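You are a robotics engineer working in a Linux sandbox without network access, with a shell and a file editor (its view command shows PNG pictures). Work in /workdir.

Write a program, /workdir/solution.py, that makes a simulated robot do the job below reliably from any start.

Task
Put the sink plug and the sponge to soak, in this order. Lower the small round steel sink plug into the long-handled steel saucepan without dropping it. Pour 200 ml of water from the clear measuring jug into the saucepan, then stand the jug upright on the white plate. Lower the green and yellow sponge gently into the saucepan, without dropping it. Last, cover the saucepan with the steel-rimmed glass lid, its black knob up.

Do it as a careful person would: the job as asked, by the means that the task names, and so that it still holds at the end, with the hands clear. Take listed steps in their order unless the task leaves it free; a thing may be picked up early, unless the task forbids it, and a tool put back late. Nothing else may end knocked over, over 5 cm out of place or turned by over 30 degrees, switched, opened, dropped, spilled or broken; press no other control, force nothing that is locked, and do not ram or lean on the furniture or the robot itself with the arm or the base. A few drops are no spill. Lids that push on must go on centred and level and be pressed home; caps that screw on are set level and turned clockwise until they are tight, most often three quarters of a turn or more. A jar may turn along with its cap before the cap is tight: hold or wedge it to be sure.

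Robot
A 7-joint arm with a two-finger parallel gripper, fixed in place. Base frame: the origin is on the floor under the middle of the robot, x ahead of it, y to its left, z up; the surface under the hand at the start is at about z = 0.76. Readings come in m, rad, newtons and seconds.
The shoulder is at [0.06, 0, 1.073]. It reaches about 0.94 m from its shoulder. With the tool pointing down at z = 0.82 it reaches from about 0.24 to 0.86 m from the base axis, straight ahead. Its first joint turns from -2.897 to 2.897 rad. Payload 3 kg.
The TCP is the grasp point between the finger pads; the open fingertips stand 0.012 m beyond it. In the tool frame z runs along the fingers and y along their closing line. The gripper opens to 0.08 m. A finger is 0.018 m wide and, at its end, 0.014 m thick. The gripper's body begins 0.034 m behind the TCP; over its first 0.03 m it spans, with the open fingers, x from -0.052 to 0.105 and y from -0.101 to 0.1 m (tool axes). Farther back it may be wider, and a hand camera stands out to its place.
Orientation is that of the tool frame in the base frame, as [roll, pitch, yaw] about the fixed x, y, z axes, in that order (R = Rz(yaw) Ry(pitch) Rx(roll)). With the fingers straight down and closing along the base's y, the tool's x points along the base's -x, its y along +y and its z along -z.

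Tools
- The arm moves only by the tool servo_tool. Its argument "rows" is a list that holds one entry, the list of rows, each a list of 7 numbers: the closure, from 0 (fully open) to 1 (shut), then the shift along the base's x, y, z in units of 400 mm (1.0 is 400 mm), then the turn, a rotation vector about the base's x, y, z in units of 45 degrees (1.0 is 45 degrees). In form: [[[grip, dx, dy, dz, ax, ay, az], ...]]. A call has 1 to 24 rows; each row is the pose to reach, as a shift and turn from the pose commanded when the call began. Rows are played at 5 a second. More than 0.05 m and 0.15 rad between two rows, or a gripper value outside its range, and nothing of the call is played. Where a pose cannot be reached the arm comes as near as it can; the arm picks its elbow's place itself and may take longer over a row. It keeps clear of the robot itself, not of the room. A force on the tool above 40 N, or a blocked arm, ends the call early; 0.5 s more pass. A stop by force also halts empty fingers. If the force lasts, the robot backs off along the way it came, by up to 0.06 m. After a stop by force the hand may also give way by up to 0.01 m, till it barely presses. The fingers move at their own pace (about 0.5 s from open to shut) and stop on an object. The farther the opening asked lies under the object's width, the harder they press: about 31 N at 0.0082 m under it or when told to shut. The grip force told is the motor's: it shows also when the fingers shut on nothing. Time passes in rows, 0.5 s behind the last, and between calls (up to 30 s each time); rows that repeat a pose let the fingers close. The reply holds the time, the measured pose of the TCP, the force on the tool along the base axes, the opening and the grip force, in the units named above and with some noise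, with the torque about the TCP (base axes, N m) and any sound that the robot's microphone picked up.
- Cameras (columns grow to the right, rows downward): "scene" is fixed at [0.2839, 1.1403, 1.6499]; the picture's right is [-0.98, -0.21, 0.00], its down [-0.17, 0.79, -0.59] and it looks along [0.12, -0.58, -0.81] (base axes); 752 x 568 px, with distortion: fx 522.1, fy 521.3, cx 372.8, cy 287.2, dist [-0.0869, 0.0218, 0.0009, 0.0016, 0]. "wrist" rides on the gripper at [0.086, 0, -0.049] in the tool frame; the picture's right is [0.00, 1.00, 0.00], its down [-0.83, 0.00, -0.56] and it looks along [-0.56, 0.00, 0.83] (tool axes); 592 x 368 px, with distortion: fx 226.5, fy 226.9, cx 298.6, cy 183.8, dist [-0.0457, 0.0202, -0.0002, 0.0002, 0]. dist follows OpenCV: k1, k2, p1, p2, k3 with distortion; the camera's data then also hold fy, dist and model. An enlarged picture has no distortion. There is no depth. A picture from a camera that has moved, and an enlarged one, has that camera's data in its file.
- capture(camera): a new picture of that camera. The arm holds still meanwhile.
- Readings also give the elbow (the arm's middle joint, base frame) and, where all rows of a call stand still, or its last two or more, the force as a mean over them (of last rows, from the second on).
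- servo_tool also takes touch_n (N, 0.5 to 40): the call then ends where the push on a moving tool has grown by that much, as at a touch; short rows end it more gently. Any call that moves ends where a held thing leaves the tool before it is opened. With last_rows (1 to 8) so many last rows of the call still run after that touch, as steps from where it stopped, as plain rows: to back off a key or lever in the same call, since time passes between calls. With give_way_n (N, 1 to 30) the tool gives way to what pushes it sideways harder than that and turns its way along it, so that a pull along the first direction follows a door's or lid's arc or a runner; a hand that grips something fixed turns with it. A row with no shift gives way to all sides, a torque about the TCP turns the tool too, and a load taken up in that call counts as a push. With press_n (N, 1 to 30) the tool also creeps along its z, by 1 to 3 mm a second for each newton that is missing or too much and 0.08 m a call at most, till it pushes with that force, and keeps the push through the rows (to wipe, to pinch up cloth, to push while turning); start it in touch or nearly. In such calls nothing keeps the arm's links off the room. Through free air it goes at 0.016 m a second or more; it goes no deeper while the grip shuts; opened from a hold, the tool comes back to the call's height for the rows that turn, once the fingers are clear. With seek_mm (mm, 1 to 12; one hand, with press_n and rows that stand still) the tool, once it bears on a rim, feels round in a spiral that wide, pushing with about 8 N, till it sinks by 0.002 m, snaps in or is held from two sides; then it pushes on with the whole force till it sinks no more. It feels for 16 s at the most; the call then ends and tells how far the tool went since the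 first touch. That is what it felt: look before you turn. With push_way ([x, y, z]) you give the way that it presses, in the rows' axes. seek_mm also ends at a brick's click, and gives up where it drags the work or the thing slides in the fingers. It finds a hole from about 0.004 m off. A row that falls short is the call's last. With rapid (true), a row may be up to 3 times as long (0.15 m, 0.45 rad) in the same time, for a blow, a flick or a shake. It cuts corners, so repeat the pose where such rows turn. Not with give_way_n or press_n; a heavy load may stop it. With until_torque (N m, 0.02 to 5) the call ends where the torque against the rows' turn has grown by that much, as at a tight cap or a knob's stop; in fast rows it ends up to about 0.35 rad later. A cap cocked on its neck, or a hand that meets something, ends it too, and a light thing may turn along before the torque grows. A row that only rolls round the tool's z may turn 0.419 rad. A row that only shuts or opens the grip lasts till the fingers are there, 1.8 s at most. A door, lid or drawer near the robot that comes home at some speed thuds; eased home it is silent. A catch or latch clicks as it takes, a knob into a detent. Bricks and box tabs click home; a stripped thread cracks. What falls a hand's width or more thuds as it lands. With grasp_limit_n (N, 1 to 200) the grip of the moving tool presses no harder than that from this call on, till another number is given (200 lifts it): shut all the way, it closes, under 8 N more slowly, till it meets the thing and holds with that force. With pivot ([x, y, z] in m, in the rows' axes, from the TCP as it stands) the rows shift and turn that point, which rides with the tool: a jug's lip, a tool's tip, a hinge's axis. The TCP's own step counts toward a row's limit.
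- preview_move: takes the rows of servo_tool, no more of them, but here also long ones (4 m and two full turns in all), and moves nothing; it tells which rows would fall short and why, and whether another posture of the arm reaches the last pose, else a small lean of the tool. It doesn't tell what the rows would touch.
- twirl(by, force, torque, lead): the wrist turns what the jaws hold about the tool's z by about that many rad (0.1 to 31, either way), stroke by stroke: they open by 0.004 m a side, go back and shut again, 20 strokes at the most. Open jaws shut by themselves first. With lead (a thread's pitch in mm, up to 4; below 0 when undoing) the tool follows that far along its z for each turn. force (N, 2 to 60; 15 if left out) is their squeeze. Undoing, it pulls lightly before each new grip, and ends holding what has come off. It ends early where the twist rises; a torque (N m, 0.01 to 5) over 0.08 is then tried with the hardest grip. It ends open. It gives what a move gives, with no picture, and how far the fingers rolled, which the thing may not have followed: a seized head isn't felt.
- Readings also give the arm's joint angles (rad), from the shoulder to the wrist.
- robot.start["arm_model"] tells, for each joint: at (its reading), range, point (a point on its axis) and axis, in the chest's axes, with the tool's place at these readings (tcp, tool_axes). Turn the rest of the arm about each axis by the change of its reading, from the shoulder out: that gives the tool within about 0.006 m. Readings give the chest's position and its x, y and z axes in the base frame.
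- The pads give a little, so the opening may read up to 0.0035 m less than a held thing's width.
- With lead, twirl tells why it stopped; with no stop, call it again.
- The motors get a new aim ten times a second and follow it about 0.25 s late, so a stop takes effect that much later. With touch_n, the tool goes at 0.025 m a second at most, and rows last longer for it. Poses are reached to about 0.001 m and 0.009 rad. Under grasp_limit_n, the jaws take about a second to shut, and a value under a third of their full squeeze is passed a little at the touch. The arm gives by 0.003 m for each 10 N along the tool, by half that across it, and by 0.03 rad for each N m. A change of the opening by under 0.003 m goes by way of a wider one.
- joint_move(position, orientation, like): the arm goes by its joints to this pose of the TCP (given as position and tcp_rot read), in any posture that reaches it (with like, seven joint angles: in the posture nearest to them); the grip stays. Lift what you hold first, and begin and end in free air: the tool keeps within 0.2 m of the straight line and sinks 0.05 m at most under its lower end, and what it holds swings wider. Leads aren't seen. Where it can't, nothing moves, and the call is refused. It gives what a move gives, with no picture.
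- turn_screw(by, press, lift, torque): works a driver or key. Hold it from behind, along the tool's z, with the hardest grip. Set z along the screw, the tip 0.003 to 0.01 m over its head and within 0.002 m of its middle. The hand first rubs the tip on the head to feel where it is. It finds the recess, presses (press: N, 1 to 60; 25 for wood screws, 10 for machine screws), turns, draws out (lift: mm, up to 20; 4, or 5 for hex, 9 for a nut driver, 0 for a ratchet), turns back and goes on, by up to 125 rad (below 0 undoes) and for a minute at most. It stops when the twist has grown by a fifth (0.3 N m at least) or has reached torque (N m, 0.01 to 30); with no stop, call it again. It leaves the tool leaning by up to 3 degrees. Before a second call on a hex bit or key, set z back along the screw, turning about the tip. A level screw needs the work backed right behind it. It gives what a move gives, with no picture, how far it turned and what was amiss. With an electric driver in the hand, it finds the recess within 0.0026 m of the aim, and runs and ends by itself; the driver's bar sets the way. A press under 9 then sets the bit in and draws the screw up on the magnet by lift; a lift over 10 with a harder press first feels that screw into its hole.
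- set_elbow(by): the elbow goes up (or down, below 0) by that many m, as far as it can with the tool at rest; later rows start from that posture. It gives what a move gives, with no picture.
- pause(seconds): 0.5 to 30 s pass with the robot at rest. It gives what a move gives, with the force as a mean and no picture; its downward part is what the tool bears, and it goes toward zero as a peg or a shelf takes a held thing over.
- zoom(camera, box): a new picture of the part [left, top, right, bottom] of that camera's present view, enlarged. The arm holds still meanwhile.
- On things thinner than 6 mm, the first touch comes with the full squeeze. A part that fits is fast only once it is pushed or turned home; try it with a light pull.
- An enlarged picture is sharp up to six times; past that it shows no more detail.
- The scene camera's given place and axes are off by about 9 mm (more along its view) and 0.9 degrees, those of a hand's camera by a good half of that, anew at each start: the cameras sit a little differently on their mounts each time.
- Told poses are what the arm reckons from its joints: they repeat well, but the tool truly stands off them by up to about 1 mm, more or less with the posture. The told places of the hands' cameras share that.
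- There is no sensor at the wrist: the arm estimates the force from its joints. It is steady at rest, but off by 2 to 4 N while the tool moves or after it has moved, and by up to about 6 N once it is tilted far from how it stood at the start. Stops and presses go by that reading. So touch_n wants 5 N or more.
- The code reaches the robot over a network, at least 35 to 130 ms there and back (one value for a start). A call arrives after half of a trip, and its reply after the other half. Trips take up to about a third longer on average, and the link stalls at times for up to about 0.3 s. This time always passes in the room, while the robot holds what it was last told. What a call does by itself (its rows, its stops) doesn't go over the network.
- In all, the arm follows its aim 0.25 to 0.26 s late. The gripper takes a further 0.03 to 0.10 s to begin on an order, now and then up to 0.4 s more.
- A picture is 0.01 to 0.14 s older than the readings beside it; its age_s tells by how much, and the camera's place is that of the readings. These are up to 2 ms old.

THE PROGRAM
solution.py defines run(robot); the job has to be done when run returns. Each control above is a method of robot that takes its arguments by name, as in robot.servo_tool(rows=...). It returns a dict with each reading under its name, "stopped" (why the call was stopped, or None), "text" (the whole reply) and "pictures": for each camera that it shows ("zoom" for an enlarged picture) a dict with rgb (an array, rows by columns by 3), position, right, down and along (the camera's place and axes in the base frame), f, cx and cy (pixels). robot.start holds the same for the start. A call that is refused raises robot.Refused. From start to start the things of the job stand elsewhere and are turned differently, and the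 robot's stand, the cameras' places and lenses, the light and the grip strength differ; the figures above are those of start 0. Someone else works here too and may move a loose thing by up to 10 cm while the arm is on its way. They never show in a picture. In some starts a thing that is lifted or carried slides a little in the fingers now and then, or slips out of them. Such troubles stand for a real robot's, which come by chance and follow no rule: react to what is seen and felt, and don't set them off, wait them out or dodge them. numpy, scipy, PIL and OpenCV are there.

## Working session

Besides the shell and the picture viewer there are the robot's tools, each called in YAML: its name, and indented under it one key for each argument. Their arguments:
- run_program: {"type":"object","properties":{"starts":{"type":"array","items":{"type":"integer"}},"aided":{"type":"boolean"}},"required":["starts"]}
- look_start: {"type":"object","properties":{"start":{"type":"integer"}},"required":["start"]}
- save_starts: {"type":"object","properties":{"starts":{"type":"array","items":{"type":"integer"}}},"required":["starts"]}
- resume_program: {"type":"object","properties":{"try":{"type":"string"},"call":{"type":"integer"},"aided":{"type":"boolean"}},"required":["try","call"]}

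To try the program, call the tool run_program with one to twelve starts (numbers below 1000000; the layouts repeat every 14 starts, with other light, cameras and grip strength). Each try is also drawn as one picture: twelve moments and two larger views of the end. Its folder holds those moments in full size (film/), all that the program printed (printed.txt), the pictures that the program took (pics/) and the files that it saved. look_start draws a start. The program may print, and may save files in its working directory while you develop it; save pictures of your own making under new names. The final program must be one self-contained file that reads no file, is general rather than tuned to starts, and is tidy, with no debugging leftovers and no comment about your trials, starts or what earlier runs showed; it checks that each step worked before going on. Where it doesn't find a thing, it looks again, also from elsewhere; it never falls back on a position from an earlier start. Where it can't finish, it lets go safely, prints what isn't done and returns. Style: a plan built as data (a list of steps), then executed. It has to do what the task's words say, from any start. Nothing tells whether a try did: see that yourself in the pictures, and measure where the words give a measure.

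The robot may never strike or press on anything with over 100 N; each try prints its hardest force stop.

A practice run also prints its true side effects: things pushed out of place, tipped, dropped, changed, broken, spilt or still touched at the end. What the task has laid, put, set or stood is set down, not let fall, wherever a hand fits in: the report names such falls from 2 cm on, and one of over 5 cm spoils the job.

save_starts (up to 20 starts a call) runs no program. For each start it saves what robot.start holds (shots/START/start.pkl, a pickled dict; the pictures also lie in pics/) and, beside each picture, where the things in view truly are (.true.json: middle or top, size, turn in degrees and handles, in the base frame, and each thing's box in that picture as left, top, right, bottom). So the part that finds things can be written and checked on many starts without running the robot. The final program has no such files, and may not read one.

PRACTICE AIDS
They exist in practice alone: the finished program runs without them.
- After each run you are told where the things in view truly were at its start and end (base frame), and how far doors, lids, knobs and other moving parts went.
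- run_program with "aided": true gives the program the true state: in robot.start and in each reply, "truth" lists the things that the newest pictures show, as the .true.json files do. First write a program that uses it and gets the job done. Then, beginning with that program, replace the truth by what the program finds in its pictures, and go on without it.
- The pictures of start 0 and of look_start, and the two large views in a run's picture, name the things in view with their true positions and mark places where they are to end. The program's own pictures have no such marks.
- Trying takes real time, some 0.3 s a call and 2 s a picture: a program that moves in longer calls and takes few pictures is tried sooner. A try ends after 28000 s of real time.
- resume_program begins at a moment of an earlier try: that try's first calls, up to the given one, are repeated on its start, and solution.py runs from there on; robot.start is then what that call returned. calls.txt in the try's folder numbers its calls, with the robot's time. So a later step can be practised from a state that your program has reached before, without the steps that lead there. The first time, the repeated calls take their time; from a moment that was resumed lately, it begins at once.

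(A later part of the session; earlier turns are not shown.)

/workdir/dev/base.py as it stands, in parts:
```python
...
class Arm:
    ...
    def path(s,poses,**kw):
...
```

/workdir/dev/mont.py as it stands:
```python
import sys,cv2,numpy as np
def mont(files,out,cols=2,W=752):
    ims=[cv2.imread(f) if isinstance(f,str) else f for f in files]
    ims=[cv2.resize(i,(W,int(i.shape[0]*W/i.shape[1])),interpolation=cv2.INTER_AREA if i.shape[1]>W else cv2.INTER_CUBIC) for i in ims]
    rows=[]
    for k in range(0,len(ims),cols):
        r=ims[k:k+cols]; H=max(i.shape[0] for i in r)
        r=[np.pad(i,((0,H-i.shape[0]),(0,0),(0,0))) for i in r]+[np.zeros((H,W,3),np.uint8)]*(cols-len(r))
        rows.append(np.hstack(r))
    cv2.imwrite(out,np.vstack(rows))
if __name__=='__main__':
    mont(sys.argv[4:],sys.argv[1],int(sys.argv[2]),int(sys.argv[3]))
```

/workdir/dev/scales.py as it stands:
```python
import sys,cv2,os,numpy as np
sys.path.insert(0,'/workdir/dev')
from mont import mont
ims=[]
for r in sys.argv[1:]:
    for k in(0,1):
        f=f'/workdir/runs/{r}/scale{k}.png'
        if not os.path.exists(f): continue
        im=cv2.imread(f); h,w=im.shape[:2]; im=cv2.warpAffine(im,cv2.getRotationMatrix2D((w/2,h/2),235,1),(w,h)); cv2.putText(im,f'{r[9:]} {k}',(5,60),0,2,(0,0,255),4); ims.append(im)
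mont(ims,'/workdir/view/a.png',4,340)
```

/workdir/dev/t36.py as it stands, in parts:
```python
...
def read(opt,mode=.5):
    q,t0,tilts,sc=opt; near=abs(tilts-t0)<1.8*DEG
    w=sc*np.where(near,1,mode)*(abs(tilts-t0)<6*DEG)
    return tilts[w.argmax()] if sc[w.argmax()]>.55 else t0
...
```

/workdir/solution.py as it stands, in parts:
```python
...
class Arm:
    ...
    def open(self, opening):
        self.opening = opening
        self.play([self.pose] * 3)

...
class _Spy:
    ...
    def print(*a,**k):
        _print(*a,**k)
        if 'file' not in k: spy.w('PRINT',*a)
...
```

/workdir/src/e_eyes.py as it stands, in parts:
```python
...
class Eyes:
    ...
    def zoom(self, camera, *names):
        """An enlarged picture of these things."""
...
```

run_program:
  starts: [3248,3249,3250,3251,3252,3253,3254]
  aided: true

```text
start 3248: the program ran to its end; ended at 195 s after 104 calls; force stops 0; side effects: none; picture: runs/064_start3248/film.png
truly, at the start (base frame, m): plug middle [0.554, 0.335, 0.773], turned -164.0 degrees; saucepan middle [0.483, 0.6, 0.809], turned 0.0 degrees; measuring jug middle [0.171, 0.427, 0.832], turned 133.0 degrees; side plate middle [0.25, 0.84, 0.77], turned 0.0 degrees; sponge middle [0.443, 0.371, 0.776]; saucepan lid middle [0.753, 0.366, 0.789], turned -99.0 degrees
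truly, at the end (base frame, m): plug middle [0.379, 0.561, 0.778], turned -141.0 degrees; saucepan middle [0.483, 0.6, 0.809], turned 0.0 degrees; measuring jug middle [0.247, 0.824, 0.839], turned -100.0 degrees; side plate middle [0.25, 0.84, 0.77], turned 0.0 degrees; sponge middle [0.443, 0.371, 0.776]; saucepan lid middle [0.753, 0.366, 0.789], turned -99.0 degrees; storage jar lid middle [0.055, 0.615, 0.894], turned 12.0 degrees; storage jar middle [0.055, 0.615, 0.829], turned 12.0 degrees; almond bowl middle [0.03, 0.815, 0.783], turned 0.0 degrees; steel milk jug middle [0.209, 1.034, 0.828], turned 150.0 degrees; cardamom bowl middle [0.035, 0.925, 0.774], turned 0.0 degrees; spice pot lid middle [0.04, 1.045, 0.844], turned 0.0 degrees; big grinder jar middle [0.577, 0.85, 0.833], turned 0.0 degrees; flour sieve middle [0.365, 1.035, 0.784], turned 0.0 degrees
truly, parts that move: kitchen scale tare button slides from 0 (shut) to 2 (open) mm: -0 at the start, -0 to -0 on the way, -0 at the end
The jug holds about 300 ml.
Poured about 200 ml.
All steps are done.

start 3249: the program ran to its end; ended at 198 s after 107 calls; force stops 0; side effects: none; picture: runs/064_start3249/film.png
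truly, at the start (base frame, m): plug middle [0.259, 0.393, 0.773], turned -33.0 degrees; saucepan middle [0.433, 0.65, 0.809], turned 0.0 degrees; measuring jug middle [0.175, 0.67, 0.832], turned 0.0 degrees; side plate middle [0.298, 0.875, 0.77], turned -76.0 degrees; sponge middle [0.108, 0.481, 0.776]; saucepan lid middle [0.555, 0.419, 0.789], turned 88.0 degrees; storage jar lid middle [0.005, 0.665, 0.894], turned 12.0 degrees; storage jar middle [0.005, 0.665, 0.829], turned 12.0 degrees; teaspoon middle [-0.17, 0.675, 0.767], turned 87.0 degrees; kitchen scale tare button middle [-0.295, 0.634, 0.779], slid to -0.0 (shut 0.0, open 0.002); spoon middle [-0.105, 0.685, 0.769], turned 94.0 degrees
truly, at the end (base frame, m): plug middle [0.328, 0.611, 0.778], turned -42.0 degrees; saucepan middle [0.433, 0.65, 0.809], turned 0.0 degrees; measuring jug middle [0.302, 0.862, 0.839], turned -80.0 degrees; side plate middle [0.298, 0.875, 0.77], turned -76.0 degrees; sponge middle [0.108, 0.481, 0.776]; saucepan lid middle [0.555, 0.419, 0.789], turned 88.0 degrees; big grinder jar middle [0.527, 0.9, 0.833], turned 0.0 degrees; storage jar lid middle [0.005, 0.665, 0.894], turned 12.0 degrees; flour sieve middle [0.315, 1.085, 0.784], turned 0.0 degrees; steel milk jug middle [0.159, 1.084, 0.828], turned 150.0 degrees; storage jar middle [0.005, 0.665, 0.829], turned 12.0 degrees
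truly, parts that move: kitchen scale tare button slides from 0 (shut) to 2 (open) mm: -0 at the start, -0 to -0 on the way, -0 at the end
The jug holds about 294 ml.
Poured about 201 ml.
All steps are done.

start 3250: the program ran to its end; ended at 194 s after 102 calls; force stops 0; side effects: none; picture: runs/064_start3250/film.png
truly, at the start (base frame, m): plug middle [0.238, 0.295, 0.773], turned -5.0 degrees; saucepan middle [0.533, 0.55, 0.809], turned 0.0 degrees; measuring jug middle [0.275, 0.57, 0.832], turned 0.0 degrees; side plate middle [0.34, 0.76, 0.77], turned 179.0 degrees; sponge middle [0.133, 0.393, 0.776]; saucepan lid middle [0.863, 0.319, 0.789], turned -141.0 degrees; storage jar lid middle [0.105, 0.565, 0.894], turned 12.0 degrees; storage jar middle [0.105, 0.565, 0.829], turned 12.0 degrees
truly, at the end (base frame, m): saucepan middle [0.533, 0.55, 0.809], turned 0.0 degrees; measuring jug middle [0.344, 0.745, 0.839], turned -81.0 degrees; side plate middle [0.34, 0.76, 0.77], turned 179.0 degrees; sponge middle [0.133, 0.393, 0.776]; saucepan lid middle [0.863, 0.319, 0.789], turned -141.0 degrees; storage jar lid middle [0.105, 0.565, 0.894], turned 12.0 degrees; storage jar middle [0.105, 0.565, 0.829], turned 12.0 degrees; big grinder jar middle [0.627, 0.8, 0.833], turned 0.0 degrees; steel milk jug middle [0.259, 0.984, 0.828], turned 150.0 degrees; almond bowl middle [0.08, 0.765, 0.783], turned 0.0 degrees; flour sieve middle [0.415, 0.985, 0.784], turned 0.0 degrees
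truly, parts that move: kitchen scale tare button slides from 0 (shut) to 2 (open) mm: -0 at the start, -0 to -0 on the way, -0 at the end
The jug holds about 299 ml.
Poured about 196 ml.
All steps are done.

start 3251: the program ran to its end; ended at 201 s after 103 calls; force stops 0; side effects: none; picture: runs/064_start3251/film.png
truly, at the start (base frame, m): plug middle [0.248, 0.383, 0.773], turned 80.0 degrees; saucepan middle [0.483, 0.65, 0.809], turned 0.0 degrees; measuring jug middle [0.209, 0.618, 0.832], turned -95.0 degrees; side plate middle [0.209, 0.887, 0.77], turned 87.0 degrees; sponge middle [0.078, 0.441, 0.776]; saucepan lid middle [0.643, 0.413, 0.789], turned -79.0 degrees; storage jar lid middle [0.055, 0.665, 0.894], turned 12.0 degrees; storage jar middle [0.055, 0.665, 0.829], turned 12.0 degrees
truly, at the end (base frame, m): plug middle [0.378, 0.61, 0.778], turned 72.0 degrees; saucepan middle [0.483, 0.65, 0.809], turned 0.0 degrees; measuring jug middle [0.209, 0.872, 0.839], turned -91.0 degrees; side plate middle [0.209, 0.887, 0.77], turned 87.0 degrees; sponge middle [0.078, 0.441, 0.776]; saucepan lid middle [0.643, 0.413, 0.789], turned -79.0 degrees; storage jar lid middle [0.055, 0.665, 0.894], turned 12.0 degrees; storage jar middle [0.055, 0.665, 0.829], turned 12.0 degrees; almond bowl middle [0.03, 0.865, 0.783], turned 0.0 degrees; steel milk jug middle [0.209, 1.084, 0.828], turned 150.0 degrees; cardamom bowl middle [0.035, 0.975, 0.774], turned 0.0 degrees; spice pot lid middle [0.04, 1.095, 0.844], turned 0.0 degrees; spoon middle [-0.055, 0.685, 0.769], turned 94.0 degrees; cashew bowl middle [-0.09, 0.825, 0.78], turned 0.0 degrees; spice pot middle [0.04, 1.095, 0.804], turned 0.0 degrees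; pistachio bowl middle [-0.07, 0.94, 0.777], turned 0.0 degrees
truly, parts that move: kitchen scale tare button slides from 0 (shut) to 2 (open) mm: -0 at the start, -0 to -0 on the way, -0 at the end
The jug holds about 296 ml.
Poured about 197 ml.
All steps are done.

start 3252: the program ran to its end; ended at 187 s after 101 calls; force stops 0; side effects: none; picture: runs/064_start3252/film.png
truly, at the start (base frame, m): plug middle [0.465, 0.402, 0.773], turned 24.0 degrees; saucepan middle [0.483, 0.55, 0.809], turned 0.0 degrees; measuring jug middle [0.197, 0.556, 0.832], turned -96.0 degrees; side plate middle [0.297, 0.773, 0.77], turned -88.0 degrees; sponge middle [0.27, 0.391, 0.776]; saucepan lid middle [0.641, 0.318, 0.789], turned -179.0 degrees
truly, at the end (base frame, m): plug middle [0.373, 0.515, 0.778], turned 52.0 degrees; saucepan middle [0.483, 0.55, 0.809], turned 0.0 degrees; measuring jug middle [0.296, 0.757, 0.839], turned -91.0 degrees; side plate middle [0.297, 0.773, 0.77], turned -88.0 degrees; sponge middle [0.27, 0.391, 0.776]; saucepan lid middle [0.641, 0.318, 0.789], turned -179.0 degrees; storage jar lid middle [0.055, 0.565, 0.894], turned 12.0 degrees; storage jar middle [0.055, 0.565, 0.829], turned 12.0 degrees; big grinder jar middle [0.577, 0.8, 0.833], turned 0.0 degrees; steel milk jug middle [0.209, 0.984, 0.828], turned 150.0 degrees; almond bowl middle [0.03, 0.765, 0.783], turned 0.0 degrees; flour sieve middle [0.365, 0.985, 0.784], turned 0.0 degrees
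truly, parts that move: kitchen scale tare button slides from 0 (shut) to 2 (open) mm: -0 at the start, -0 to -0 on the way, -0 at the end
The jug holds about 296 ml.
Poured about 200 ml.
All steps are done.

start 3253: the program ran to its end; ended at 196 s after 107 calls; force stops 0; side effects: none; picture: runs/064_start3253/film.png
truly, at the start (base frame, m): plug middle [0.562, -0.057, 0.773], turned -39.0 degrees; saucepan middle [0.766, 0.083, 0.809], turned -45.0 degrees; measuring jug middle [0.597, 0.28, 0.832], turned -45.0 degrees; side plate middle [0.771, 0.417, 0.77], turned -45.0 degrees; sponge middle [0.339, 0.221, 0.776]; saucepan lid middle [0.808, -0.262, 0.789], turned 48.0 degrees; storage jar lid middle [0.474, 0.396, 0.894], turned -33.0 degrees; storage jar middle [0.474, 0.396, 0.829], turned -33.0 degrees; teaspoon middle [0.357, 0.527, 0.767], turned 42.0 degrees; spoon middle [0.41, 0.488, 0.769], turned 49.0 degrees; kitchen scale tare button middle [0.24, 0.586, 0.779], slid to -0.0 (shut 0.0, open 0.002); cashew bowl middle [0.484, 0.612, 0.78], turned -45.0 degrees
truly, at the end (base frame, m): plug middle [0.665, 0.125, 0.778], turned -14.0 degrees; saucepan middle [0.766, 0.083, 0.809], turned -45.0 degrees; measuring jug middle [0.764, 0.404, 0.839], turned -128.0 degrees; side plate middle [0.771, 0.417, 0.77], turned -45.0 degrees; sponge middle [0.339, 0.221, 0.776]; saucepan lid middle [0.808, -0.262, 0.789], turned 48.0 degrees; storage jar lid middle [0.474, 0.396, 0.894], turned -33.0 degrees; storage jar middle [0.474, 0.396, 0.829], turned -33.0 degrees; almond bowl middle [0.598, 0.555, 0.783], turned -45.0 degrees; steel milk jug middle [0.879, 0.583, 0.828], turned 105.0 degrees; big grinder jar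 middle [1.009, 0.193, 0.833], turned -45.0 degrees; cardamom bowl middle [0.679, 0.629, 0.774], turned -45.0 degrees; flour sieve middle [0.99, 0.474, 0.784], turned -45.0 degrees; spice pot lid middle [0.767, 0.711, 0.844], turned -45.0 degrees
truly, parts that move: kitchen scale tare button slides from 0 (shut) to 2 (open) mm: -0 at the start, -0 to -0 on the way, -0 at the end
The jug holds about 301 ml.
Poured about 200 ml.
All steps are done.

start 3254: the program ran to its end; ended at 211 s after 114 calls; force stops 0; side effects: none; picture: runs/064_start3254/film.png
truly, at the start (base frame, m): plug middle [0.232, 0.488, 0.773], turned -80.0 degrees; saucepan middle [0.483, 0.6, 0.809], turned 0.0 degrees; measuring jug middle [0.225, 0.62, 0.832], turned 0.0 degrees; side plate middle [0.284, 0.824, 0.77], turned -106.0 degrees; sponge middle [0.051, 0.476, 0.776]; saucepan lid middle [0.678, 0.395, 0.789], turned -93.0 degrees
truly, at the end (base frame, m): plug middle [0.378, 0.561, 0.778], turned -55.0 degrees; saucepan middle [0.483, 0.6, 0.809], turned 0.0 degrees; measuring jug middle [0.288, 0.808, 0.839], turned -85.0 degrees; side plate middle [0.284, 0.824, 0.77], turned -106.0 degrees; sponge middle [0.051, 0.476, 0.776]; saucepan lid middle [0.678, 0.395, 0.789], turned -93.0 degrees; storage jar lid middle [0.055, 0.615, 0.894], turned 12.0 degrees; storage jar middle [0.055, 0.615, 0.829], turned 12.0 degrees; big grinder jar middle [0.577, 0.85, 0.833], turned 0.0 degrees; steel milk jug middle [0.209, 1.034, 0.828], turned 150.0 degrees; almond bowl middle [0.03, 0.815, 0.783], turned 0.0 degrees; flour sieve middle [0.365, 1.035, 0.784], turned 0.0 degrees; cardamom bowl middle [0.035, 0.925, 0.774], turned 0.0 degrees
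truly, parts that move: kitchen scale tare button slides from 0 (shut) to 2 (open) mm: -0 at the start, -0 to -0 on the way, -0 at the end
Setback in 'lower the plug into the saucepan': the plug is not where the hand went.
The jug holds about 299 ml.
Poured about 201 ml.
All steps are done.
```

```bash
cd /workdir && cp solution.py dev/solution_weigh3.py && cp solution_final_061.py solution.py && rm -f view/a.png && python dev/scales.py 015_start1 015_start2 064_start3248 064_start3249 064_start3250 064_start3251 064_start3252 064_start3253 064_start3254
```

```text
(no output)
```

View /workdir/view/a.png

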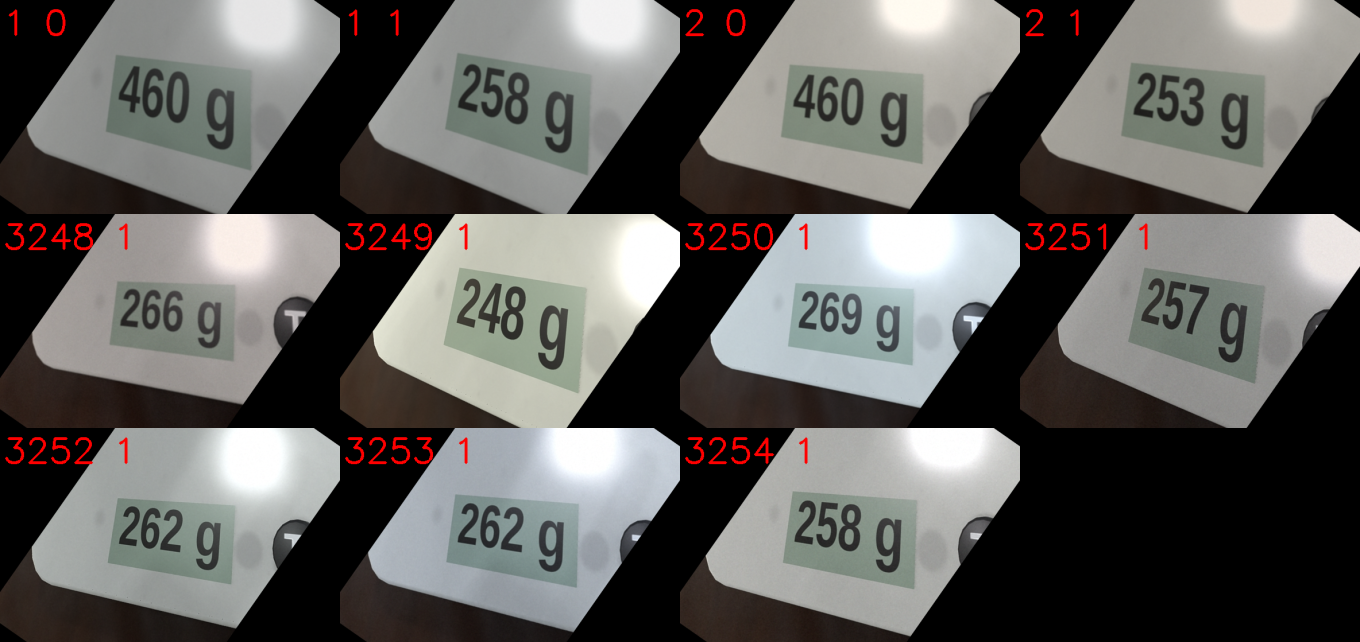

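```bash
cd /workdir && cat src/*.py | diff - solution.py && echo "clean build" && python - <<'EOF'
import ast,re,collections
src=open('solution.py').read(); t=ast.parse(src)
words=collections.Counter(re.findall(r'[A-Za-z_]\w*',src))
names=set()
for n in ast.walk(t):
    if isinstance(n,(ast.FunctionDef,ast.ClassDef)): names.add(n.name)
    if isinstance(n,ast.Name) and isinstance(n.ctx,ast.Store): names.add(n.id)
    if isinstance(n,ast.alias): names.add(n.asname or n.name)
print('used once:',[n for n in names if words[n]==1])
print('suspicious:',re.findall(r'truth|pickle|imwrite|imread|[^.]\bopen\([^s]|TODO|debug|trial',src))
print('longest line',max(map(len,src.splitlines())))
EOF
```

```text
clean build
used once: ['run']
suspicious: []
longest line 120
```

run_program:
  starts: [3262,3263,3264,3265,3266,3267,3268,3269,3270,3272]

```text
start 3262: the program ran to its end; ended at 220 s after 128 calls; force stops 0; side effects: none; picture: runs/065_start3262/film.png
truly, at the start (base frame, m): plug middle [0.554, 0.335, 0.773], turned -164.0 degrees; saucepan middle [0.483, 0.6, 0.809], turned 0.0 degrees; measuring jug middle [0.171, 0.427, 0.832], turned 133.0 degrees; side plate middle [0.25, 0.84, 0.77], turned 0.0 degrees; sponge middle [0.443, 0.371, 0.776]; saucepan lid middle [0.753, 0.366, 0.789], turned -99.0 degrees; storage jar lid middle [0.055, 0.615, 0.894], turned 12.0 degrees
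truly, at the end (base frame, m): saucepan middle [0.483, 0.6, 0.809], turned 0.0 degrees; measuring jug middle [0.243, 0.825, 0.839], turned -103.0 degrees; side plate middle [0.25, 0.84, 0.77], turned 0.0 degrees; sponge middle [0.401, 0.592, 0.797]; saucepan lid middle [0.401, 0.6, 0.875], turned -67.0 degrees; storage jar lid middle [0.055, 0.615, 0.894], turned 12.0 degrees; big grinder jar middle [0.577, 0.85, 0.833], turned 0.0 degrees; storage jar middle [0.055, 0.615, 0.829], turned 12.0 degrees
truly, parts that move: kitchen scale tare button slides from 0 (shut) to 2 (open) mm: -0 at the start, -0 to -0 on the way, -0 at the end; big grinder jar lid pin slides from 0 (shut) to 3 (open) mm: -0 at the start, -0 to -0 on the way, -0 at the end; dial turns from 0 (shut) to 355 (open) degrees: 0 at the start, 0 to 0 on the way, 0 at the end; mixer speed dial turns from 0 (shut) to 120 (open) degrees: 0 at the start, 0 to 0 on the way, 0 at the end; mixer pulse button slides from 0 (shut) to 4 (open) mm: -0 at the start, -0 to -0 on the way, -0 at the end
The jug holds about 299 ml.
Poured about 198 ml.
All steps are done.

start 3263: the program ran to its end; ended at 219 s after 130 calls; force stops 0; side effects: none; picture: runs/065_start3263/film.png
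truly, at the start (base frame, m): plug middle [0.259, 0.393, 0.773], turned -33.0 degrees; saucepan middle [0.433, 0.65, 0.809], turned 0.0 degrees; measuring jug middle [0.175, 0.67, 0.832], turned 0.0 degrees; side plate middle [0.298, 0.875, 0.77], turned -76.0 degrees; sponge middle [0.108, 0.481, 0.776]; saucepan lid middle [0.555, 0.419, 0.789], turned 88.0 degrees
truly, at the end (base frame, m): saucepan middle [0.433, 0.65, 0.809], turned 0.0 degrees; measuring jug middle [0.302, 0.86, 0.839], turned -81.0 degrees; side plate middle [0.298, 0.875, 0.77], turned -76.0 degrees; sponge middle [0.351, 0.641, 0.797]; saucepan lid middle [0.35, 0.651, 0.875], turned 119.0 degrees; storage jar lid middle [0.005, 0.665, 0.894], turned 12.0 degrees; big grinder jar middle [0.527, 0.9, 0.833], turned 0.0 degrees; storage jar middle [0.005, 0.665, 0.829], turned 12.0 degrees
truly, parts that move: dial turns from 0 (shut) to 355 (open) degrees: 0 at the start, 0 to 0 on the way, 0 at the end
The jug holds about 295 ml.
Poured about 199 ml.
All steps are done.

start 3264: the program ran to its end; ended at 208 s after 124 calls; force stops 0; side effects: none; picture: runs/065_start3264/film.png
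truly, at the start (base frame, m): plug middle [0.238, 0.295, 0.773], turned -5.0 degrees; saucepan middle [0.533, 0.55, 0.809], turned 0.0 degrees; measuring jug middle [0.275, 0.57, 0.832], turned 0.0 degrees; side plate middle [0.34, 0.76, 0.77], turned 179.0 degrees; sponge middle [0.133, 0.393, 0.776]; saucepan lid middle [0.863, 0.319, 0.789], turned -141.0 degrees; storage jar lid middle [0.105, 0.565, 0.894], turned 12.0 degrees; storage jar middle [0.105, 0.565, 0.829], turned 12.0 degrees
truly, at the end (base frame, m): saucepan middle [0.533, 0.55, 0.809], turned 0.0 degrees; measuring jug middle [0.348, 0.748, 0.839], turned -60.0 degrees; side plate middle [0.34, 0.76, 0.77], turned 179.0 degrees; sponge middle [0.452, 0.543, 0.797]; saucepan lid middle [0.45, 0.55, 0.875], turned -107.0 degrees; storage jar lid middle [0.105, 0.565, 0.894], turned 12.0 degrees; big grinder jar middle [0.627, 0.8, 0.833], turned 0.0 degrees; storage jar middle [0.105, 0.565, 0.829], turned 12.0 degrees
truly, parts that move: kitchen scale tare button slides from 0 (shut) to 2 (open) mm: -0 at the start, -0 to -0 on the way, -0 at the end; dial turns from 0 (shut) to 355 (open) degrees: 0 at the start, 0 to 0 on the way, 0 at the end; mixer speed dial turns from 0 (shut) to 120 (open) degrees: 0 at the start, 0 to 0 on the way, 0 at the end; mixer pulse button slides from 0 (shut) to 4 (open) mm: -0 at the start, -0 to -0 on the way, -0 at the end
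The jug holds about 296 ml.
Poured about 197 ml.
All steps are done.

start 3265: the program ran to its end; ended at 208 s after 126 calls; force stops 0; side effects: none; picture: runs/065_start3265/film.png
truly, at the start (base frame, m): plug middle [0.248, 0.383, 0.773], turned 80.0 degrees; saucepan middle [0.483, 0.65, 0.809], turned 0.0 degrees; measuring jug middle [0.209, 0.618, 0.832], turned -95.0 degrees; side plate middle [0.209, 0.887, 0.77], turned 87.0 degrees; sponge middle [0.078, 0.441, 0.776]; saucepan lid middle [0.643, 0.413, 0.789], turned -79.0 degrees; storage jar lid middle [0.055, 0.665, 0.894], turned 12.0 degrees; storage jar middle [0.055, 0.665, 0.829], turned 12.0 degrees
truly, at the end (base frame, m): saucepan middle [0.483, 0.65, 0.809], turned 0.0 degrees; measuring jug middle [0.206, 0.871, 0.839], turned -100.0 degrees; side plate middle [0.209, 0.887, 0.77], turned 87.0 degrees; sponge middle [0.4, 0.641, 0.798]; saucepan lid middle [0.4, 0.649, 0.875], turned -55.0 degrees; storage jar lid middle [0.055, 0.665, 0.894], turned 12.0 degrees; big grinder jar middle [0.577, 0.9, 0.833], turned 0.0 degrees; storage jar middle [0.055, 0.665, 0.829], turned 12.0 degrees
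truly, parts that move: kitchen scale tare button slides from 0 (shut) to 2 (open) mm: -0 at the start, -0 to -0 on the way, -0 at the end
The jug holds about 295 ml.
Poured about 198 ml.
All steps are done.

start 3266: the program ran to its end; ended at 218 s after 129 calls; force stops 0; side effects: none; picture: runs/065_start3266/film.png
truly, at the start (base frame, m): plug middle [0.465, 0.402, 0.773], turned 24.0 degrees; saucepan middle [0.483, 0.55, 0.809], turned 0.0 degrees; measuring jug middle [0.197, 0.556, 0.832], turned -96.0 degrees; side plate middle [0.297, 0.773, 0.77], turned -88.0 degrees; sponge middle [0.27, 0.391, 0.776]; saucepan lid middle [0.641, 0.318, 0.789], turned -179.0 degrees; storage jar lid middle [0.055, 0.565, 0.894], turned 12.0 degrees; storage jar middle [0.055, 0.565, 0.829], turned 12.0 degrees; spoon middle [-0.055, 0.585, 0.769], turned 94.0 degrees; teaspoon middle [-0.12, 0.575, 0.767], turned 87.0 degrees
truly, at the end (base frame, m): plug middle [0.372, 0.516, 0.778], turned 55.0 degrees; saucepan middle [0.483, 0.55, 0.809], turned 0.0 degrees; measuring jug middle [0.304, 0.76, 0.839], turned -61.0 degrees; side plate middle [0.297, 0.773, 0.77], turned -88.0 degrees; sponge middle [0.394, 0.548, 0.797]; saucepan lid middle [0.4, 0.551, 0.876], turned -148.0 degrees; storage jar lid middle [0.055, 0.565, 0.894], turned 12.0 degrees; big grinder jar middle [0.577, 0.8, 0.833], turned 0.0 degrees; storage jar middle [0.055, 0.565, 0.829], turned 12.0 degrees
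truly, parts that move: dial turns from 0 (shut) to 355 (open) degrees: 0 at the start, 0 to 0 on the way, 0 at the end; mixer speed dial turns from 0 (shut) to 120 (open) degrees: 0 at the start, 0 to 0 on the way, 0 at the end
The jug holds about 299 ml.
Poured about 197 ml.
All steps are done.

start 3267: the program ran to its end; ended at 222 s after 132 calls; force stops 0; side effects: none; picture: runs/065_start3267/film.png
truly, at the start (base frame, m): plug middle [0.562, -0.057, 0.773], turned -39.0 degrees; saucepan middle [0.766, 0.083, 0.809], turned -45.0 degrees; measuring jug middle [0.597, 0.28, 0.832], turned -45.0 degrees; side plate middle [0.771, 0.417, 0.77], turned -45.0 degrees; sponge middle [0.339, 0.221, 0.776]; saucepan lid middle [0.808, -0.261, 0.789], turned 48.0 degrees
truly, at the end (base frame, m): plug middle [0.665, 0.125, 0.778], turned -10.0 degrees; saucepan middle [0.766, 0.083, 0.809], turned -45.0 degrees; measuring jug middle [0.766, 0.404, 0.839], turned -109.0 degrees; side plate middle [0.771, 0.418, 0.77], turned -45.0 degrees; sponge middle [0.702, 0.136, 0.797]; saucepan lid middle [0.708, 0.142, 0.876], turned 84.0 degrees; storage jar lid middle [0.474, 0.396, 0.894], turned -33.0 degrees; big grinder jar middle [1.009, 0.194, 0.833], turned -45.0 degrees; storage jar middle [0.474, 0.396, 0.829], turned -33.0 degrees
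truly, parts that move: kitchen scale tare button slides from 0 (shut) to 2 (open) mm: -0 at the start, -0 to -0 on the way, -0 at the end; dial turns from 0 (shut) to 355 (open) degrees: 0 at the start, 0 to 0 on the way, 0 at the end; mixer speed dial turns from 0 (shut) to 120 (open) degrees: 0 at the start, 0 to 0 on the way, 0 at the end; mixer pulse button slides from 0 (shut) to 4 (open) mm: -0 at the start, -0 to -0 on the way, -0 at the end
Setback in 'lower the plug into the saucepan': the plug is not where the hand went.
The jug holds about 300 ml.
Poured about 197 ml.
All steps are done.

start 3268: the program ran to its end; ended at 202 s after 124 calls; force stops 0; side effects: none; picture: runs/065_start3268/film.png
truly, at the start (base frame, m): plug middle [0.232, 0.488, 0.773], turned -80.0 degrees; saucepan middle [0.483, 0.6, 0.809], turned 0.0 degrees; measuring jug middle [0.225, 0.62, 0.832], turned 0.0 degrees; side plate middle [0.284, 0.824, 0.77], turned -106.0 degrees; sponge middle [0.051, 0.476, 0.776]; saucepan lid middle [0.678, 0.395, 0.789], turned -93.0 degrees; storage jar lid middle [0.055, 0.615, 0.894], turned 12.0 degrees; storage jar middle [0.055, 0.615, 0.829], turned 12.0 degrees; spoon middle [-0.055, 0.635, 0.769], turned 94.0 degrees; teaspoon middle [-0.12, 0.625, 0.767], turned 87.0 degrees; kitchen scale tare button middle [-0.245, 0.584, 0.779], slid to -0.0 (shut 0.0, open 0.002)
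truly, at the end (base frame, m): saucepan middle [0.483, 0.6, 0.809], turned 0.0 degrees; measuring jug middle [0.287, 0.809, 0.839], turned -80.0 degrees; side plate middle [0.284, 0.824, 0.77], turned -106.0 degrees; sponge middle [0.399, 0.591, 0.798]; saucepan lid middle [0.399, 0.599, 0.875], turned -64.0 degrees; storage jar lid middle [0.055, 0.615, 0.894], turned 12.0 degrees; big grinder jar middle [0.577, 0.85, 0.833], turned 0.0 degrees; storage jar middle [0.055, 0.615, 0.829], turned 12.0 degrees
truly, parts that move: kitchen scale tare button slides from 0 (shut) to 2 (open) mm: -0 at the start, -0 to -0 on the way, -0 at the end; dial turns from 0 (shut) to 355 (open) degrees: 0 at the start, 0 to 0 on the way, 0 at the end; mixer speed dial turns from 0 (shut) to 120 (open) degrees: 0 at the start, 0 to 0 on the way, 0 at the end; mixer pulse button slides from 0 (shut) to 4 (open) mm: -0 at the start, -0 to -0 on the way, -0 at the end
The jug holds about 302 ml.
Poured about 200 ml.
All steps are done.

start 3269: the program ran to its end; ended at 206 s after 125 calls; force stops 0; side effects: none; picture: runs/065_start3269/film.png
truly, at the start (base frame, m): plug middle [0.384, 0.385, 0.773], turned 173.0 degrees; saucepan middle [0.483, 0.55, 0.809], turned 0.0 degrees; measuring jug middle [0.225, 0.57, 0.832], turned 0.0 degrees; side plate middle [0.222, 0.777, 0.77], turned 178.0 degrees; sponge middle [0.252, 0.37, 0.776]; saucepan lid middle [0.599, 0.348, 0.789], turned -96.0 degrees
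truly, at the end (base frame, m): saucepan middle [0.483, 0.55, 0.809], turned 0.0 degrees; measuring jug middle [0.233, 0.768, 0.839], turned -41.0 degrees; side plate middle [0.222, 0.777, 0.77], turned 178.0 degrees; sponge middle [0.4, 0.543, 0.797]; saucepan lid middle [0.4, 0.551, 0.875], turned -66.0 degrees; storage jar lid middle [0.055, 0.565, 0.894], turned 12.0 degrees; big grinder jar middle [0.577, 0.8, 0.833], turned 0.0 degrees; storage jar middle [0.055, 0.565, 0.829], turned 12.0 degrees
truly, parts that move: dial turns from 0 (shut) to 355 (open) degrees: 0 at the start, 0 to 0 on the way, 0 at the end; mixer speed dial turns from 0 (shut) to 120 (open) degrees: 0 at the start, 0 to 0 on the way, 0 at the end
The jug holds about 298 ml.
Poured about 201 ml.
All steps are done.

start 3270: the program ran to its end; ended at 201 s after 124 calls; force stops 0; side effects: none; picture: runs/065_start3270/film.png
truly, at the start (base frame, m): plug middle [0.348, -0.471, 0.773], turned 23.0 degrees; saucepan middle [0.6, -0.433, 0.809], turned -90.0 degrees; measuring jug middle [0.62, -0.175, 0.832], turned -90.0 degrees; side plate middle [0.811, -0.235, 0.77], turned 92.0 degrees; sponge middle [0.314, -0.225, 0.776]; saucepan lid middle [0.352, -0.754, 0.789], turned 4.0 degrees
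truly, at the end (base frame, m): plug middle [0.561, -0.329, 0.778], turned 45.0 degrees; saucepan middle [0.6, -0.433, 0.809], turned -90.0 degrees; measuring jug middle [0.802, -0.247, 0.839], turned -129.0 degrees; side plate middle [0.811, -0.235, 0.77], turned 92.0 degrees; sponge middle [0.594, -0.352, 0.797]; saucepan lid middle [0.599, -0.35, 0.875], turned 37.0 degrees; storage jar lid middle [0.615, -0.005, 0.894], turned -78.0 degrees; big grinder jar middle [0.85, -0.527, 0.833], turned -90.0 degrees; storage jar middle [0.615, -0.005, 0.829], turned -78.0 degrees
truly, parts that move: dial turns from 0 (shut) to 355 (open) degrees: 0 at the start, 0 to 0 on the way, 0 at the end; mixer speed dial turns from 0 (shut) to 120 (open) degrees: 0 at the start, 0 to 0 on the way, 0 at the end; mixer pulse button slides from 0 (shut) to 4 (open) mm: -0 at the start, -0 to -0 on the way, -0 at the end
The jug holds about 299 ml.
Poured about 197 ml.
All steps are done.

start 3272: the program ran to its end; ended at 203 s after 126 calls; force stops 0; side effects: none; picture: runs/065_start3272/film.png
truly, at the start (base frame, m): plug middle [0.523, -0.018, 0.773], turned -67.0 degrees; saucepan middle [0.731, 0.118, 0.809], turned -45.0 degrees; measuring jug middle [0.51, 0.289, 0.832], turned -125.0 degrees; side plate middle [0.702, 0.471, 0.77], turned -137.0 degrees; sponge middle [0.293, 0.229, 0.776]; saucepan lid middle [0.845, -0.259, 0.789], turned 135.0 degrees
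truly, at the end (base frame, m): saucepan middle [0.731, 0.118, 0.809], turned -45.0 degrees; measuring jug middle [0.701, 0.456, 0.839], turned -98.0 degrees; side plate middle [0.702, 0.471, 0.77], turned -137.0 degrees; sponge middle [0.665, 0.18, 0.797]; saucepan lid middle [0.672, 0.177, 0.875], turned 171.0 degrees; storage jar lid middle [0.438, 0.432, 0.894], turned -33.0 degrees; big grinder jar middle [0.973, 0.229, 0.833], turned -45.0 degrees; storage jar middle [0.438, 0.432, 0.829], turned -33.0 degrees
truly, parts that move: kitchen scale tare button slides from 0 (shut) to 2 (open) mm: -0 at the start, -0 to -0 on the way, -0 at the end; dial turns from 0 (shut) to 355 (open) degrees: 0 at the start, 0 to 0 on the way, 0 at the end; mixer speed dial turns from 0 (shut) to 120 (open) degrees: 0 at the start, 0 to 0 on the way, 0 at the end; mixer pulse button slides from 0 (shut) to 4 (open) mm: -0 at the start, -0 to -0 on the way, -0 at the end
The jug holds about 301 ml.
Poured about 198 ml.
All steps are done.
```

```bash
cd /workdir && rm -f view/a.png && python - <<'EOF'
import sys,glob,cv2
sys.path.insert(0,'dev')
from mont import mont
ims=[]
for r in sorted(glob.glob('runs/06[235]_start*')):
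    fs=sorted(glob.glob(r+'/pics/*.png')); z=[f for f in fs if 'zoom' in f][-4]
    w=[f for f in fs if 'wrist' in f and f<z][-2]
    im=cv2.imread(w); cv2.putText(im,r[-4:],(5,360),0,1,(0,255,255),2); ims.append(im)
mont(ims,'view/a.png',6,330)
EOF
grep -h -c Setback runs/06[1235]_start*/printed.txt | sort | uniq -c; grep Setback runs/06[1235]_start*/printed.txt | sort -u; ls -d runs/06[01235]_start* | wc -l; ls -d runs/061_start* | wc -l; cmp solution.py solution_final_061.py && echo final in place
```

```text
     29 0
      3 1
      4 2
runs/061_start3117/printed.txt:Setback in 'lower the plug into the saucepan': the plug is not where the hand went.
runs/061_start3131/printed.txt:Setback in 'lower the plug into the saucepan': the plug is not where the hand went.
runs/061_start3173/printed.txt:Setback in 'lower the plug into the saucepan': the plug is not where the hand went.
runs/062_start3253/printed.txt:Setback in 'lower the plug into the saucepan': the plug is not where the hand went.
runs/063_start3257/printed.txt:Setback in 'lower the plug into the saucepan': the plug is not where the hand went.
runs/063_start3260/printed.txt:Setback in 'cover the saucepan with the lid': the fingers missed the lid.
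runs/063_start3260/printed.txt:Setback in 'cover the saucepan with the lid': the lid is not where the hand went.
runs/065_start3267/printed.txt:Setback in 'lower the plug into the saucepan': the plug is not where the hand went.
43
12
final in place
```

View /workdir/view/a.png

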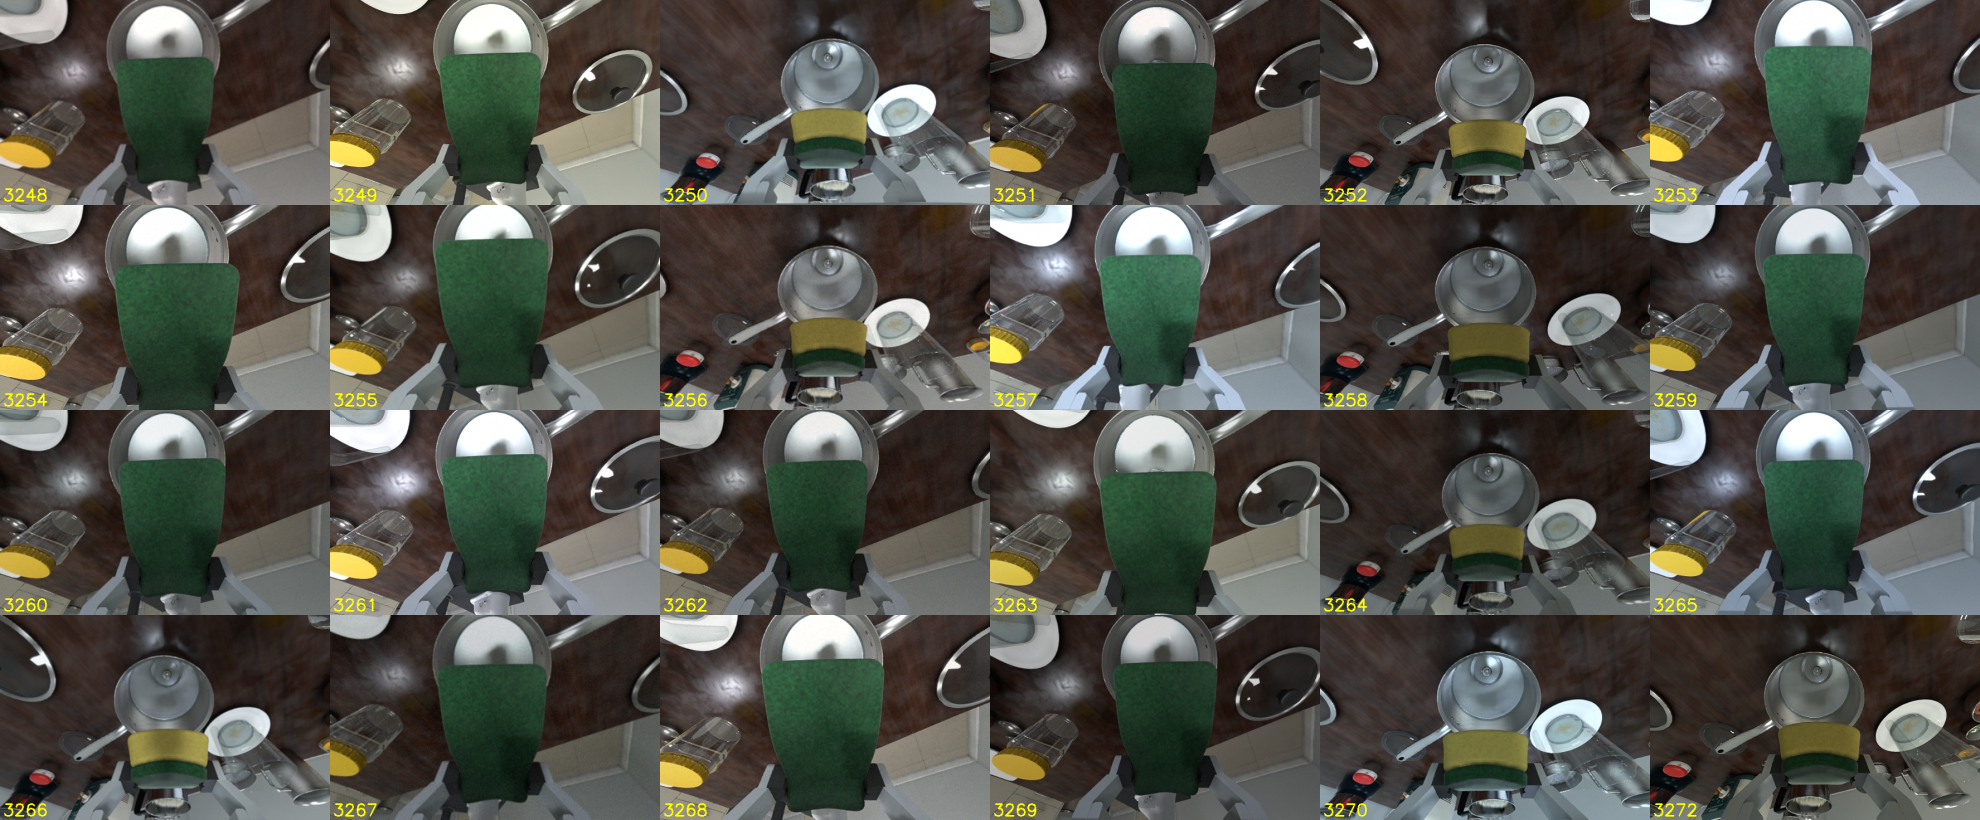

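```bash
cd /workdir && rm -f view/a.png && python - <<'EOF'
import sys,glob,cv2
sys.path.insert(0,'dev')
from mont import mont
ims=[]
for r in sorted(glob.glob('runs/06[235]_start*')):
    if int(r[-4:]) in (3250,3252,3256,3258,3264,3266,3270,3272): continue
    z=sorted(glob.glob(r+'/pics/*zoom.png'))[0]
    im=cv2.resize(cv2.imread(z),(400,300)); cv2.putText(im,r[-4:],(5,290),0,1,(0,255,255),2); ims.append(im)
mont(ims,'view/a.png',6,280)
EOF
```

```text
(no output)
```

View /workdir/view/a.png

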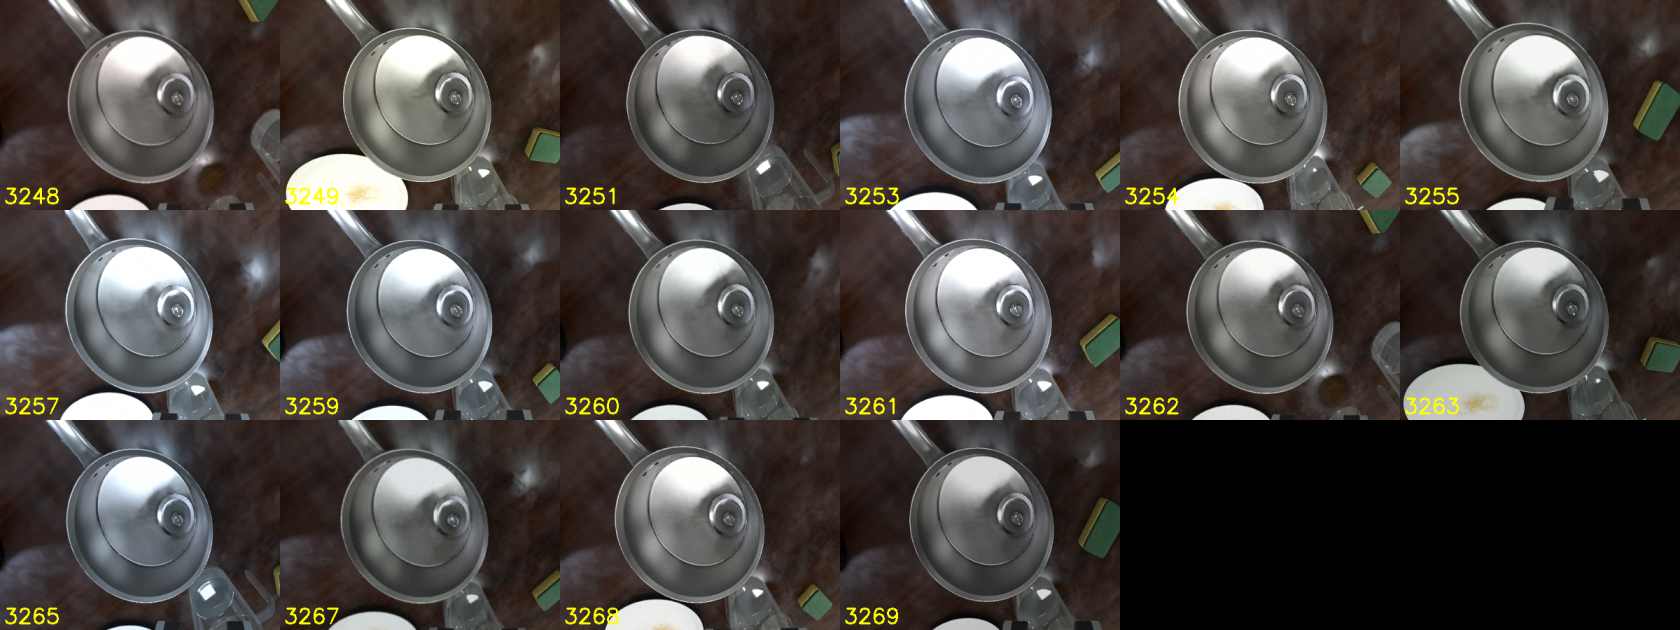

